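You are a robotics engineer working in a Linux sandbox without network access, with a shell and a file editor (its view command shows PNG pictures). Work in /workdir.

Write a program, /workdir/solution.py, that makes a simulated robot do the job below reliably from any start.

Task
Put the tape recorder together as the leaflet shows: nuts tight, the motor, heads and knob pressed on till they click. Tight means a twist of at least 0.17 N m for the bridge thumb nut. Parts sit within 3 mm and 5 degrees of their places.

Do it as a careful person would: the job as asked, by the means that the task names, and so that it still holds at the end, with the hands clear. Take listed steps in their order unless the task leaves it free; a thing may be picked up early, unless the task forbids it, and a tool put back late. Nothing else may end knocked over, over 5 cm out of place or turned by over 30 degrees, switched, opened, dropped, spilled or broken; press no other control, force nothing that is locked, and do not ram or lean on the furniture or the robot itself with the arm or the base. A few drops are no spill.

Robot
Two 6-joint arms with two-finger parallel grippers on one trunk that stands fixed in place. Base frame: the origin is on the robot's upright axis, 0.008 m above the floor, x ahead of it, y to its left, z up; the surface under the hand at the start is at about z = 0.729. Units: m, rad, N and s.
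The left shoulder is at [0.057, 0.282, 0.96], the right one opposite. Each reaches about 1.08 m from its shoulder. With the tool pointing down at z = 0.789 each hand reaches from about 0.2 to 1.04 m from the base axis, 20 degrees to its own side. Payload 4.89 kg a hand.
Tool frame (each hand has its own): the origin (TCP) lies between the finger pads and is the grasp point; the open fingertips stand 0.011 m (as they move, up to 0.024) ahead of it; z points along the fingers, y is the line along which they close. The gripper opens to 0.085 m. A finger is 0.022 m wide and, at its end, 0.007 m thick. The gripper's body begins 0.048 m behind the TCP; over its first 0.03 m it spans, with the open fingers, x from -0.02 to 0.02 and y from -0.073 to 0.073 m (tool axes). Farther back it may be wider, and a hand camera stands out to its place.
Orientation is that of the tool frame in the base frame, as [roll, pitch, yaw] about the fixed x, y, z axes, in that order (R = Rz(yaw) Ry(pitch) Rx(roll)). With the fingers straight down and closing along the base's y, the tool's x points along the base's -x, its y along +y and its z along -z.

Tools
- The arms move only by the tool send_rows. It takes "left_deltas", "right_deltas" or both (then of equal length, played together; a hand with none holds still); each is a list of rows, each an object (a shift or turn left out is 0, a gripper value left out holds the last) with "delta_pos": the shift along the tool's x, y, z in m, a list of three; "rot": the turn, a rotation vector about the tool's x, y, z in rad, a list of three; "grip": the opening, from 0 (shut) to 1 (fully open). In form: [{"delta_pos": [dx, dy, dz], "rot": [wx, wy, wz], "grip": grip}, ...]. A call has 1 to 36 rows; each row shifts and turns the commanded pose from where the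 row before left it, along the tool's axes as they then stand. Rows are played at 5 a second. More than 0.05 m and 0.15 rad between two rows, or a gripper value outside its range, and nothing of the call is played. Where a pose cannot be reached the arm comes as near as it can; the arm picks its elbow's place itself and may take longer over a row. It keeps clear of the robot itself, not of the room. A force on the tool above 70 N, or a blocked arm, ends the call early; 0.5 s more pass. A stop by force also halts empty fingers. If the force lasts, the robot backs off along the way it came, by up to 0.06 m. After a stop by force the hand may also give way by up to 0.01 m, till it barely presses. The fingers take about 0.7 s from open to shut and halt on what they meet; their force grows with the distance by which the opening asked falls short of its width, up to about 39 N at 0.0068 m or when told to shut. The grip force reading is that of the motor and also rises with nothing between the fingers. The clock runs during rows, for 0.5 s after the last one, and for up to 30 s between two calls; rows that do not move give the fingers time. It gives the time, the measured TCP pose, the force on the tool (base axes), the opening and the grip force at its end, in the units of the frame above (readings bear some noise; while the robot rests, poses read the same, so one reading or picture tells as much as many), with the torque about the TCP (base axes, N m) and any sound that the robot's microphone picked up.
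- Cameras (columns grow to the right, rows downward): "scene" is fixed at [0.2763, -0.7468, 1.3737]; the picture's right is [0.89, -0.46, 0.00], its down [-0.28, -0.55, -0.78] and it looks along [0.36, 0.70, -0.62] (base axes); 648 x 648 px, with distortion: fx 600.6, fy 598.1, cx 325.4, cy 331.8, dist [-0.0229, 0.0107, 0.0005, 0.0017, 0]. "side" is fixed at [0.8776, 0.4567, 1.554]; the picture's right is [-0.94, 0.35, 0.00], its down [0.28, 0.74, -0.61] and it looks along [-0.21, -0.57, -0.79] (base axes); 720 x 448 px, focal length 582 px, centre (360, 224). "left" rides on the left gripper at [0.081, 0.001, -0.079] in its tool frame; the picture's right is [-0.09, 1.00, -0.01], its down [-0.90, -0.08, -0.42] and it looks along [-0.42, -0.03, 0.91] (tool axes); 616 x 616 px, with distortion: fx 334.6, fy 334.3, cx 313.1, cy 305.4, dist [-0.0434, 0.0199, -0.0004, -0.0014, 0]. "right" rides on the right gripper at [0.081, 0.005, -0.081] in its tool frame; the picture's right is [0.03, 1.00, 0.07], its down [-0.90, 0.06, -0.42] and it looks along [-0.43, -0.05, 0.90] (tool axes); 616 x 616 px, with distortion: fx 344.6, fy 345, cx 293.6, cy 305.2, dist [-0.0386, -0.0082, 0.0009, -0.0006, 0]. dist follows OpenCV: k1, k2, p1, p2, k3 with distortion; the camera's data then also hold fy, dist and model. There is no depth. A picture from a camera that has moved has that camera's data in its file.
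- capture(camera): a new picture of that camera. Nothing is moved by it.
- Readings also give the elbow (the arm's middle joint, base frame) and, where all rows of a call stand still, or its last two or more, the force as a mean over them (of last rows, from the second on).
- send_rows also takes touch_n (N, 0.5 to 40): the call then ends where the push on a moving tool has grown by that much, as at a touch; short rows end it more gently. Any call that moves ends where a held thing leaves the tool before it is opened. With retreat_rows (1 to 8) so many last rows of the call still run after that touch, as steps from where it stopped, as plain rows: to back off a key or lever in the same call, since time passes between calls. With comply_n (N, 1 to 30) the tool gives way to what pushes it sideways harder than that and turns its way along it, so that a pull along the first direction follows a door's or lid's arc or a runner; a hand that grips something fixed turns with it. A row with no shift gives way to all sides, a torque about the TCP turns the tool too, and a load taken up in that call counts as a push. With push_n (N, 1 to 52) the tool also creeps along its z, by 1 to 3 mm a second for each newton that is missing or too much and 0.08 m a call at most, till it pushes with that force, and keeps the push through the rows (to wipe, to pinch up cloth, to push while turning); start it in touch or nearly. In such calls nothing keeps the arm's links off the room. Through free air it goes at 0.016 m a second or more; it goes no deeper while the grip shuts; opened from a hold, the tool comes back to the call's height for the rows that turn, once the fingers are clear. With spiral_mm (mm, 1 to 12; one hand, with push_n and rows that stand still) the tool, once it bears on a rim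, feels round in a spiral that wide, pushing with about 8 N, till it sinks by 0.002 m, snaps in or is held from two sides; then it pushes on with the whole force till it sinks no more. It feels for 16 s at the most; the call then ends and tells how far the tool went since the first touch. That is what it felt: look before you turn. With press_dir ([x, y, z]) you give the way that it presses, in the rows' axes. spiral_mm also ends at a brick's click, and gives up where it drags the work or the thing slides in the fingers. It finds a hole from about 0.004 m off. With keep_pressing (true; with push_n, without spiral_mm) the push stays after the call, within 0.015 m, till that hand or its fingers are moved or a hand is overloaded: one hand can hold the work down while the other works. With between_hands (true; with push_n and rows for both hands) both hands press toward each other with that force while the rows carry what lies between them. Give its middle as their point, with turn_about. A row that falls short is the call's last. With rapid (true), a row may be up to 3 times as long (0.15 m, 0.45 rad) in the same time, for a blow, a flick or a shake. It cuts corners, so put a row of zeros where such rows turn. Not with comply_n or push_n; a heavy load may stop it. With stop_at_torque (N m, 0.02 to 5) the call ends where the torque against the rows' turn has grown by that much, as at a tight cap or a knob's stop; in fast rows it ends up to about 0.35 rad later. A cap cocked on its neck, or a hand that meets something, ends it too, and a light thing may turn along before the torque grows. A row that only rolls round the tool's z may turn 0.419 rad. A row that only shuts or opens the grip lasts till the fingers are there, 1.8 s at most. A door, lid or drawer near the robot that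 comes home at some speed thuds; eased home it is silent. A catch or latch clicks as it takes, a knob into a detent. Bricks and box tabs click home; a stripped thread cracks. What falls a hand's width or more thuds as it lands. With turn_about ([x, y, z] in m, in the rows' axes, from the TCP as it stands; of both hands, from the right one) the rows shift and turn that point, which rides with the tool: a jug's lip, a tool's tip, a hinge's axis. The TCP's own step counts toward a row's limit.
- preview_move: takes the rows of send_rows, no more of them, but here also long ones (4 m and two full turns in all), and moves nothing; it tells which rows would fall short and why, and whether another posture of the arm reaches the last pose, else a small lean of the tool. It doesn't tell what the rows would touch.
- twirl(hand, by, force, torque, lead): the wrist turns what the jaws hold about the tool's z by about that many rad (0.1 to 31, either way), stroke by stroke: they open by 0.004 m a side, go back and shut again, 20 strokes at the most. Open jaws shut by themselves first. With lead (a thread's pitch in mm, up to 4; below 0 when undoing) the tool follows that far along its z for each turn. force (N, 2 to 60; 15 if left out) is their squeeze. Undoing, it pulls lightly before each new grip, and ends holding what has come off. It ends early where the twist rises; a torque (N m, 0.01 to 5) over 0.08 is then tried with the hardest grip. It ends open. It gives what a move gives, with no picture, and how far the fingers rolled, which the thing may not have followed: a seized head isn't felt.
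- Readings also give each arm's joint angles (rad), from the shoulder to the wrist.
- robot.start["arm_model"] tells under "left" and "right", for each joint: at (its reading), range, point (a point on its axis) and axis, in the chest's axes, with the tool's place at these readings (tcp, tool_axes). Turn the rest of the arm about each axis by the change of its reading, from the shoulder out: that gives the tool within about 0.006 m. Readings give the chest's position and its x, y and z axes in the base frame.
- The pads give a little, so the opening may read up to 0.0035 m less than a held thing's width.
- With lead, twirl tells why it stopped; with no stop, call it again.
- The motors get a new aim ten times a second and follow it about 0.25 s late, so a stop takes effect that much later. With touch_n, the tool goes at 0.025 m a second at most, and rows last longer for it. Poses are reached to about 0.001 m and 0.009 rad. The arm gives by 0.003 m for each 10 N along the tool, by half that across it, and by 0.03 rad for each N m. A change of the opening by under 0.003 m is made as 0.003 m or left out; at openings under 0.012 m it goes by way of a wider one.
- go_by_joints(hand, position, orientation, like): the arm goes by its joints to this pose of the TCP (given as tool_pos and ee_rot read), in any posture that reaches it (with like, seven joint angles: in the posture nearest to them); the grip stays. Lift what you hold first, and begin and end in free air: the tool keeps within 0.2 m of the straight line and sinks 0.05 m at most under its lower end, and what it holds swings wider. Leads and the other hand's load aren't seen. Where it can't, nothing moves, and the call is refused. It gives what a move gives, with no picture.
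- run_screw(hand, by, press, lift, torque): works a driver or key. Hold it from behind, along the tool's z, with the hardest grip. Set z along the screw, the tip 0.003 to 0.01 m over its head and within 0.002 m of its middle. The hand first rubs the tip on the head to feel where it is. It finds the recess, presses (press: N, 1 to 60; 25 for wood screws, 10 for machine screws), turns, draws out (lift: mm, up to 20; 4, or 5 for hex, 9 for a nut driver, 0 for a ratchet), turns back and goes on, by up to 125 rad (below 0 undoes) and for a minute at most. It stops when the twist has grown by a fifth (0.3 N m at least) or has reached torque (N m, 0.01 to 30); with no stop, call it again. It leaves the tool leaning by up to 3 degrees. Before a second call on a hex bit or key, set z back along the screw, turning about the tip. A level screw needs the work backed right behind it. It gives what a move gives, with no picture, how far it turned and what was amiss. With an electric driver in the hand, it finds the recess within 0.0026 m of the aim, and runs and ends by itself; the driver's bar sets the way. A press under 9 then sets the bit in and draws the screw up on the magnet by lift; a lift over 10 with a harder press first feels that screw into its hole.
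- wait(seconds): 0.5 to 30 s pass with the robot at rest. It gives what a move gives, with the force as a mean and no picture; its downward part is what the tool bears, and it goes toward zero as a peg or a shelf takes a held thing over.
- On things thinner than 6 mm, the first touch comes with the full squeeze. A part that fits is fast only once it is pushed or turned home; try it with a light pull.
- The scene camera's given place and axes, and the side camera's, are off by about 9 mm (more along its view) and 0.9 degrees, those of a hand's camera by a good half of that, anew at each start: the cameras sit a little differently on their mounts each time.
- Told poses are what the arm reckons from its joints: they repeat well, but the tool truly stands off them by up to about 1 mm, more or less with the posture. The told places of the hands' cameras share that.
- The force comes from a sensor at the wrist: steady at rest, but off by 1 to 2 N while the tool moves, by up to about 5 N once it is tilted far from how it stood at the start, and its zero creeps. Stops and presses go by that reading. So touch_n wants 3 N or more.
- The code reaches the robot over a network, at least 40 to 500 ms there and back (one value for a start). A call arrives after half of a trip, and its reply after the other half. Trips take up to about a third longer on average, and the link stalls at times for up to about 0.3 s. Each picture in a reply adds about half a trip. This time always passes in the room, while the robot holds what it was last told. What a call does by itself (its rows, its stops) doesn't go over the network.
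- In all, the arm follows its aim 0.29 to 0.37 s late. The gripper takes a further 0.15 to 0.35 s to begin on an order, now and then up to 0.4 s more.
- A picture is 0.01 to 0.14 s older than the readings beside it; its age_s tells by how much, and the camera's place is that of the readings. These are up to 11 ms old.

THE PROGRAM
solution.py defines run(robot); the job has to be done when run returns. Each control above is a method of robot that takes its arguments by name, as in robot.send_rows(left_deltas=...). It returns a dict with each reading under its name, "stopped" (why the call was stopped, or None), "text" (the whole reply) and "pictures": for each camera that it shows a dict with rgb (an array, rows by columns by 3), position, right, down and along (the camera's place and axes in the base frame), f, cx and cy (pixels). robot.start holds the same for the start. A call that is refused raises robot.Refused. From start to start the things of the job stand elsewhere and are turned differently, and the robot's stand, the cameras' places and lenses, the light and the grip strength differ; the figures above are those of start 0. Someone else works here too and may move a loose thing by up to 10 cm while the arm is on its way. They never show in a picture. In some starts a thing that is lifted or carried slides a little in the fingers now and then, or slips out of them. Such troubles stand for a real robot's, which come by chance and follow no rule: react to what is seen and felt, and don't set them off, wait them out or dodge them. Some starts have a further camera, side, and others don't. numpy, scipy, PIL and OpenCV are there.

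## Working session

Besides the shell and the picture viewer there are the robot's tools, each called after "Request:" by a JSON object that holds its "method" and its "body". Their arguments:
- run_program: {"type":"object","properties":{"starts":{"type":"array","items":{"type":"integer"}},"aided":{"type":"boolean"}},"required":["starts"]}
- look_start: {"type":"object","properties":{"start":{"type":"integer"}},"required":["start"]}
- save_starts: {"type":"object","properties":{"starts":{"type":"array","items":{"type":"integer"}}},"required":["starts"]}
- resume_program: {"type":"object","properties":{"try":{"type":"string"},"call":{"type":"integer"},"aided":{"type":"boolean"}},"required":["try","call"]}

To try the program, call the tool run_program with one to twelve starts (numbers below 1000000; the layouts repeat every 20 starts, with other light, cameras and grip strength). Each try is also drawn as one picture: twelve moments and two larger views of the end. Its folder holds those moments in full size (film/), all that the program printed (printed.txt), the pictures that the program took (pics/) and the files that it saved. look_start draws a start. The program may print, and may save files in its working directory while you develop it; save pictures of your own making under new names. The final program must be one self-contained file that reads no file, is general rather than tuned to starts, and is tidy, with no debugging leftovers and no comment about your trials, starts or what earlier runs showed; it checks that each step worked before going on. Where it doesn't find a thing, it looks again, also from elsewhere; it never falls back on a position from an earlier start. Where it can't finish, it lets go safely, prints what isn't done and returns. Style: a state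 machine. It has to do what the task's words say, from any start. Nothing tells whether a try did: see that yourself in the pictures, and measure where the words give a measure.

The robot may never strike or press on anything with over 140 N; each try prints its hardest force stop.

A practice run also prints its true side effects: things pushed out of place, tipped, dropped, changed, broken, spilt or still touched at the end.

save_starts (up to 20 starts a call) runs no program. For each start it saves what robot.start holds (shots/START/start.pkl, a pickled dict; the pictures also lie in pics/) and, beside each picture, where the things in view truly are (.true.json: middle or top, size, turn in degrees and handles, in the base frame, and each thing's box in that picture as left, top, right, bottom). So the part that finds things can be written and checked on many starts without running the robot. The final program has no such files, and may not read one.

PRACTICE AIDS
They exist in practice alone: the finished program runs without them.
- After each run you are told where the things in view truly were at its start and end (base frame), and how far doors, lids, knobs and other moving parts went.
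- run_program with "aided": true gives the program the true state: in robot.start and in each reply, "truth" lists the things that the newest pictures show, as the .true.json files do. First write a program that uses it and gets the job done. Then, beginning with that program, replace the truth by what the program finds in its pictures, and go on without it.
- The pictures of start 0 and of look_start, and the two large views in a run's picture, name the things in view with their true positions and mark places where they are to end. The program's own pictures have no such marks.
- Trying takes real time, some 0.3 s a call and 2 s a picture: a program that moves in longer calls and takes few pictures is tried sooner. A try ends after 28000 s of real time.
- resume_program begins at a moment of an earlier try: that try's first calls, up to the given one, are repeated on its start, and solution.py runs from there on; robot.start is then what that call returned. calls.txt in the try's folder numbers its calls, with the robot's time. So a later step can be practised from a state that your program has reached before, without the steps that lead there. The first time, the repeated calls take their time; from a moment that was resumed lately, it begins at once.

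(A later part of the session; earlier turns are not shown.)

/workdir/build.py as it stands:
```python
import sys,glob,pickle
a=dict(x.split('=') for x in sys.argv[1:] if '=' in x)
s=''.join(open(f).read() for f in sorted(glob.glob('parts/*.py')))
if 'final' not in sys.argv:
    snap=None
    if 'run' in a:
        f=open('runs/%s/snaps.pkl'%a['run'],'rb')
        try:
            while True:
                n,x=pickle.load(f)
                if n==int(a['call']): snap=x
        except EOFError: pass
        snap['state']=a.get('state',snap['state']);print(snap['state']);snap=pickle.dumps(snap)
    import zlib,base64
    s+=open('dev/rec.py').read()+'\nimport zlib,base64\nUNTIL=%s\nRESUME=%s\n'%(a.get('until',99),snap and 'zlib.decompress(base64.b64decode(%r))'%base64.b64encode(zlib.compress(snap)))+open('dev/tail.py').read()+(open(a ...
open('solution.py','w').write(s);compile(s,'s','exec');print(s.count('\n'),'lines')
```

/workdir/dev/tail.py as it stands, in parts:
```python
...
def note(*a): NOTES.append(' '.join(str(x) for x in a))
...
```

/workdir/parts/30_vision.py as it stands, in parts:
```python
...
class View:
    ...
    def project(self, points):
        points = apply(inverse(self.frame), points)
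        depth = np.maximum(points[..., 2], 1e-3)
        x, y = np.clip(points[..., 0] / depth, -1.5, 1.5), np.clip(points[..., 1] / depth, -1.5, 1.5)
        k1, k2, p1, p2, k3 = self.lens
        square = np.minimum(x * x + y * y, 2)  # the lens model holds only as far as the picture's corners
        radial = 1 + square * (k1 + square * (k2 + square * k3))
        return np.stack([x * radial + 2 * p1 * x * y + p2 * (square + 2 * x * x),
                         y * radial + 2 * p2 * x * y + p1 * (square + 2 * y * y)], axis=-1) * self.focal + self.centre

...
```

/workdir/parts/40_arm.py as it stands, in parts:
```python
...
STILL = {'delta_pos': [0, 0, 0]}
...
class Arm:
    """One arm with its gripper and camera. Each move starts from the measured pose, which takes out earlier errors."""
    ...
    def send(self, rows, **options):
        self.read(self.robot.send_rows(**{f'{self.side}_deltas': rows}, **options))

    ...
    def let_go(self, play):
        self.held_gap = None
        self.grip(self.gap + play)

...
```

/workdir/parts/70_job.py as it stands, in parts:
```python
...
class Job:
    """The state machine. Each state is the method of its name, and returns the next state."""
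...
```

View /workdir/v/a.png

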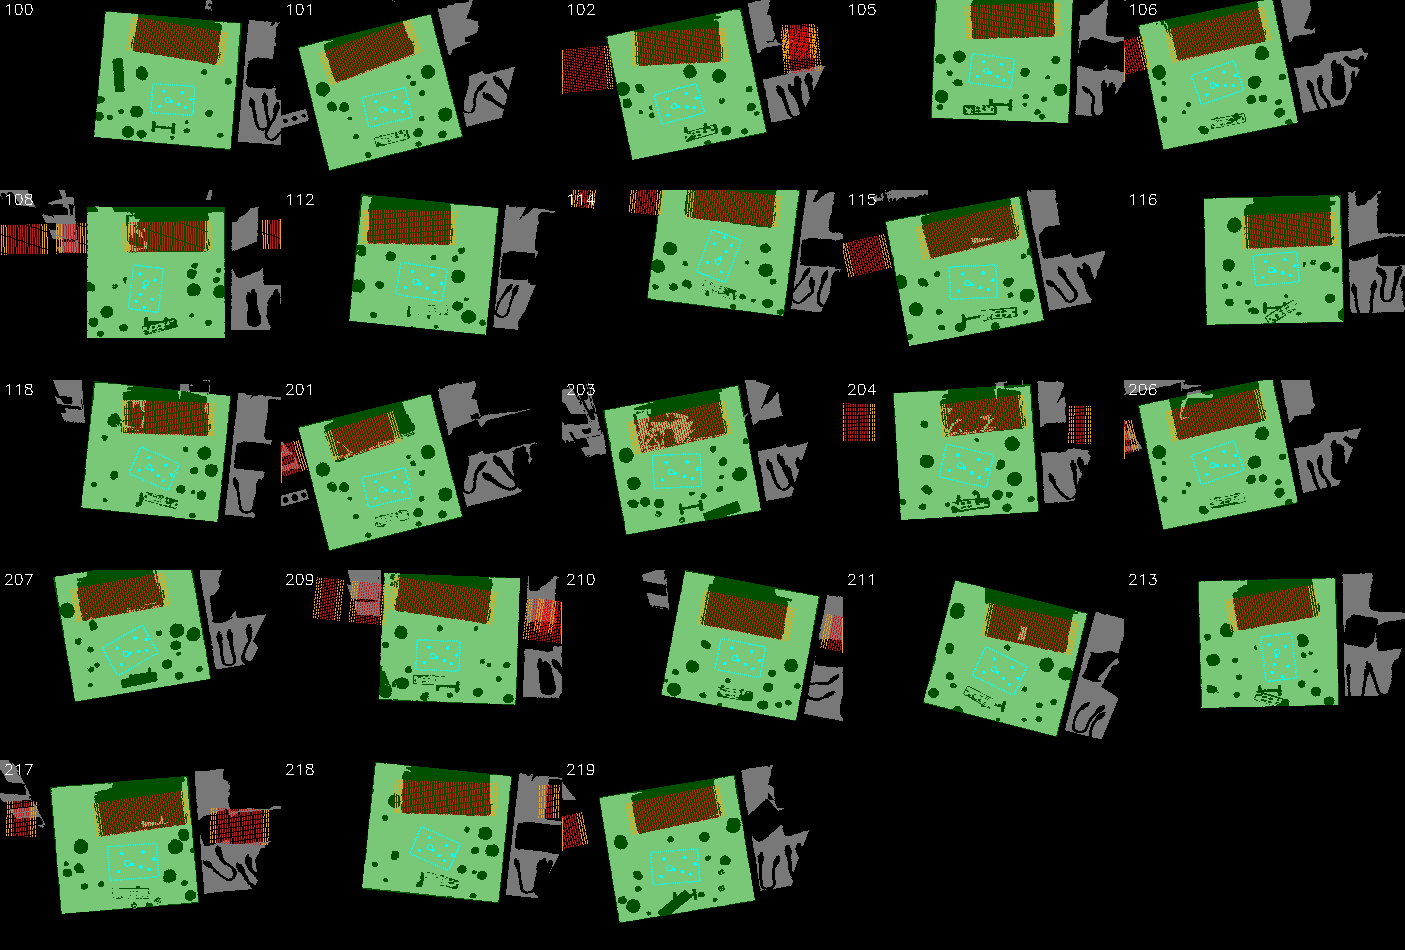

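```bash
cd /workdir && sed -i 's/square = np.minimum(x \* x + y \* y, 2)/square = np.minimum(x * x + y * y, 3)/' parts/30_vision.py; ls v pics dev | head -120 | tr '\n' ' '
```

```text
dev: base0.py bench0.pkl bench1.pkl bench12.pkl bench14.pkl bench16.pkl bench18.pkl bench2.pkl bench3.pkl bench5.pkl bench7.pkl bench8.pkl bench9.pkl c1.py c2.py c3.py c4.py c5.py c6.py c7.py c8.py c9.py calib.pkl calls.py cam.py cand0.pkl cand1.pkl case_fit.pkl e1.py e2.py e3.py e4.py h1.py h2.py h3.py ih.py ih2.py l1.py lf.py logs.py m1.py m2.py m3.py meas.py mech.py off.py p1.py p2.py p3.py r1.py rec.py s1.py s2.py sl.py sub.py sv.py t1.py t2.py t3.py t3b.py t4.py t5.py t6.py t7.py tail.py view0.py x1.py  pics:  v: a.png b.png c.png leaf.png m00.png m01.png m02.png m03.png m04.png m05.png m06.png m07.png m08.png m09.png m10.png m11.png o0 o1 scenes0.png scenes1.png scenes2.png scenes3.png scenes4.png 
```

View /workdir/v/leaf.png

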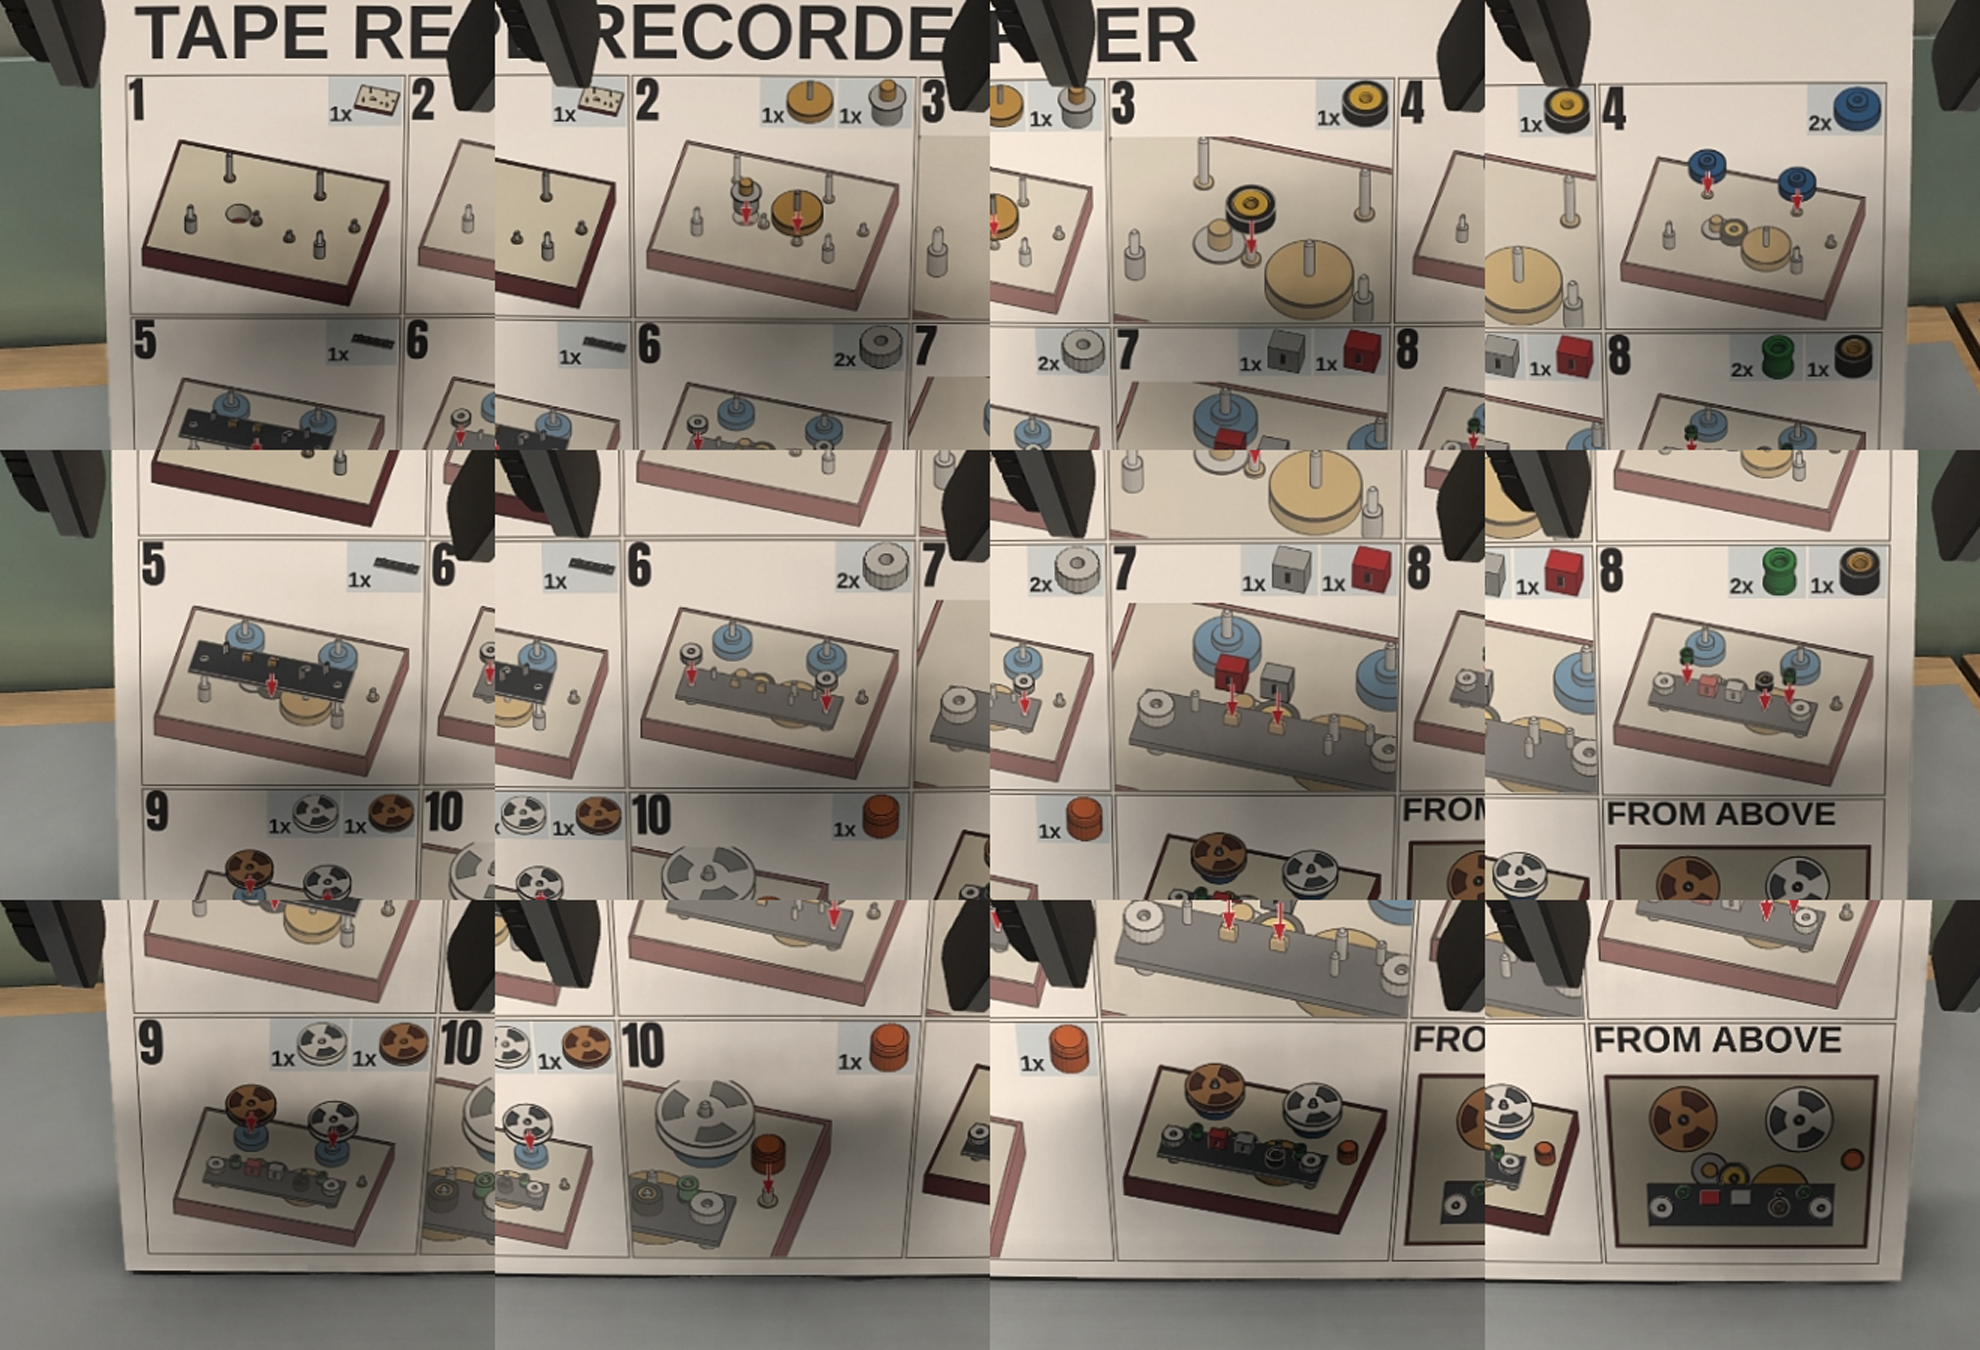

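```bash
cd /workdir && cat dev/x1.py dev/rec.py dev/sl.py; python dev/sl.py 022; python dev/sl.py 019; python dev/sl.py 018
```

```text
def _insert(self):
    arm,size=self.arm,self.part.shape.size;home=self.above_seat(0);out=open('x.txt','w');drift=np.zeros(3)
    for off in((0,0,0),(1,0,0),(-1,0,0),(0,1,0),(0,-1,0),(0,0,2),(0,0,-2),(1,-1,0)):
        for name,r,w in(('tilt',0,0),('stir2',2,0),('stir3',3,0),('stir2w',2,2)):
            arm.settle(shifted(spun(self.above_seat(8*size+.003),off[2]*DEG),np.array([*off[:2],0])*MM+drift))
            s=arm.sink(home[2,3]-.002,8);p=(arm.tool-home)[:3,3];t0=arm.tool
            k=dict(push_n=14,press_dir=(unit(.25*unit((arm.base-arm.tool[:3,3])*(1,1,0))-UP)@arm.tool[:3,:3]).tolist())
            P=np.diff([0*X,*COMPASS,*COMPASS[:2],0*X,0*X],axis=0);W=np.diff([0,*np.sin(np.arange(18)*2*np.pi/6),0,0])
            arm.send([{'delta_pos':(d*r*MM@arm.tool[:3,:3]).tolist(),'rot':[0,0,float(a*w*DEG)]} for d,a in zip(P,W)],**k)
            print(off,name,'sink',mm(p),'->',mm((arm.tool-home)[:3,3]),dg(arm.tool@inverse(t0)),arm.force.round(0),arm.stopped[:60],arm.clicked,file=out,flush=True)
            if arm.clicked: return State.END
            if (arm.tool-home)[2,3]<.0055: drift=.5*drift+.5*(arm.tool-home)[:3,3]*(1,1,0)
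            arm.lift(.014)
    return State.END
Job.insert=_insert


class Recorder:
    def __init__(self, robot):
        self._robot = robot
        self.start = robot.start
        self.Refused = robot.Refused
        self._file = open('log.pkl', 'wb')
        self._save('start', {}, robot.start)

    def _save(self, name, kwargs, reply):
        import pickle
        reply = dict(reply)
        if 'pictures' in reply:
            reply['pictures'] = {k: dict(p, rgb=cv2.imencode('.png', np.ascontiguousarray(p['rgb']))[1])
                                 for k, p in reply['pictures'].items() if k in ('left', 'right')}
        pickle.dump((name, kwargs, reply), self._file)
        self._file.flush()
        self.count = getattr(self, 'count', -1) + 1
        if 'time' in reply:
            self.time = reply['time']
        if reply.get('truth'):
            self.truth = reply['truth']

    def __getattr__(self, name):
        if name in ('count', 'truth', 'time'):
        def call(**kwargs):
            try:
                reply = getattr(self._robot, name)(**kwargs)
            except self._robot.Refused as error:
                self._save(name, kwargs, {'refused': str(error)})
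                raise
            self._save(name, kwargs, reply)
            return reply
        return call
import re,glob,sys
for f in sorted(g for p in sys.argv[1:] for g in glob.glob('runs/%s*/trace.txt'%p)):
    for l in open(f):
        m=re.search(r'TRUE \((\S+) (\S+) (\S+)\) t(\d+) y(\S+)',l)
        if 'SLIP' in l or m and 'AIM>INSERT' in l and (max(abs(float(x)) for x in m.groups()[:3])>1.9 or int(m[4])>3): print(f[5:-10],l.strip()[:60],'...',l.strip()[-95:])
022_start203 688 t1376 tape guide AIM>INSERT: case (-0.9 1.0 0.3) 0.1 s0. ... ; fit brid (0.1 -0.1 0.2) <-0.6 -0.1 0.2>; held s0.53 (-0.8 0.1 -0.0) TRUE (1.1 -2.1 0.5) t2 y0
022_start203 796 t1559 empty reel AIM>INSERT: case (0.2 -0.3 -0.1) 0.0 s0 ... 0.0 s0.62 ; case (-0.2 0.3 0.2) -0.0 s0.61 ; held s0.38 (0.0 0.1 5.5) TRUE (0.2 -0.3 1.4) t6 y0
022_start204 670 t1345 tape guide AIM>INSERT: case (0.1 1.3 0.4) 0.1 s0.5 ... ; fit brid (0.2 0.1 0.3) <-0.2 0.1 -0.1>; held s0.35 (-0.1 -0.1 0.0) TRUE (-0.7 -0.8 0.3) t6 y0
022_start217 293 t531 bridge AIM>HUNT: SLIP [0.569, 0.04, 0.855] TRUE (-1 ... 293 t531 bridge AIM>HUNT: SLIP [0.569, 0.04, 0.855] TRUE (-14.1 -12.4 -82.4) t14 y52
022_start217 391 t729 bridge AIM>HUNT: SLIP [0.676, 0.143, 0.858] TRUE (4 ... 391 t729 bridge AIM>HUNT: SLIP [0.676, 0.143, 0.858] TRUE (4.8 53.0 -90.3) t0 y-16
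022_start219 819 t1560 full reel AIM>INSERT: case (0.4 -0.2 -0.4) -0.1 s0 ... s0.61 ; case (-0.0 -0.1 -0.2) -0.0 s0.60 ; held s0.42 (0.1 0.3 -0.1) TRUE (0.4 -1.0 -2.0) t2 y0
019_start108 86 t148 motor SET_DOWN>HUNT: SLIP [0.679, 0.214, 0.839] TRUE ... 86 t148 motor SET_DOWN>HUNT: SLIP [0.679, 0.214, 0.839] TRUE (1.6 2.1 -49.4) t82 y0
019_start118 363 t620 thumb nut AIM>INSERT: case (0.2 0.3 -0.3) 0.1 s0.51 ...  s0.51 ; case (-0.2 -0.2 0.2) -0.1 s0.58 ; held s0.47 (0.3 -0.2 2.3) TRUE (-1.2 -1.6 2.8) t1 y0
018_start3 668 t1287 tape guide AIM>INSERT: case (-0.3 0.3 -0.2) 0.2 s0 ... ; fit brid (-0.1 0.0 -0.5) <-0.1 0.1 0.1>; held s0.28 (0.1 0.1 0.0) TRUE (-0.3 -0.5 -0.5) t4 y0
```

```bash
cd /workdir && cat > dev/drop.py <<'E'

_rng=[None];_drops=Counter();_move=Arm.move;_aim=Job.aim;_down=Job.set_down
def _arm_drop(f):
    def g(j):
        if _rng[0] is None: _rng[0]=np.random.default_rng(int(j.bench.scale*1e7))
        j.arm.drop=_drops[j.step]<1 and _rng[0].random()<.33
        if j.arm.drop: _drops[j.step]+=1
        return f(j)
    return g
def _m(a,*goals,**k):
    if a.held_gap and len(goals)>1 and getattr(a,'drop',False):
        a.drop=False;_move(a,*goals[:1+int(len(goals)*_rng[0].uniform(.25,1))],**k);note('SLIP',np.round(a.tool[:3,3],3).tolist());a.let_go(.008);a.send([STILL]*3);raise Slipped
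    return _move(a,*goals,**k)
Arm.move=_m;Job.aim=_arm_drop(_aim);Job.set_down=_arm_drop(_down)
E
python build.py hook=dev/drop.py; df -h . | tail -1
```

```text
2105 lines
/dev/vda        252G  9.6G   72G  12% /
```

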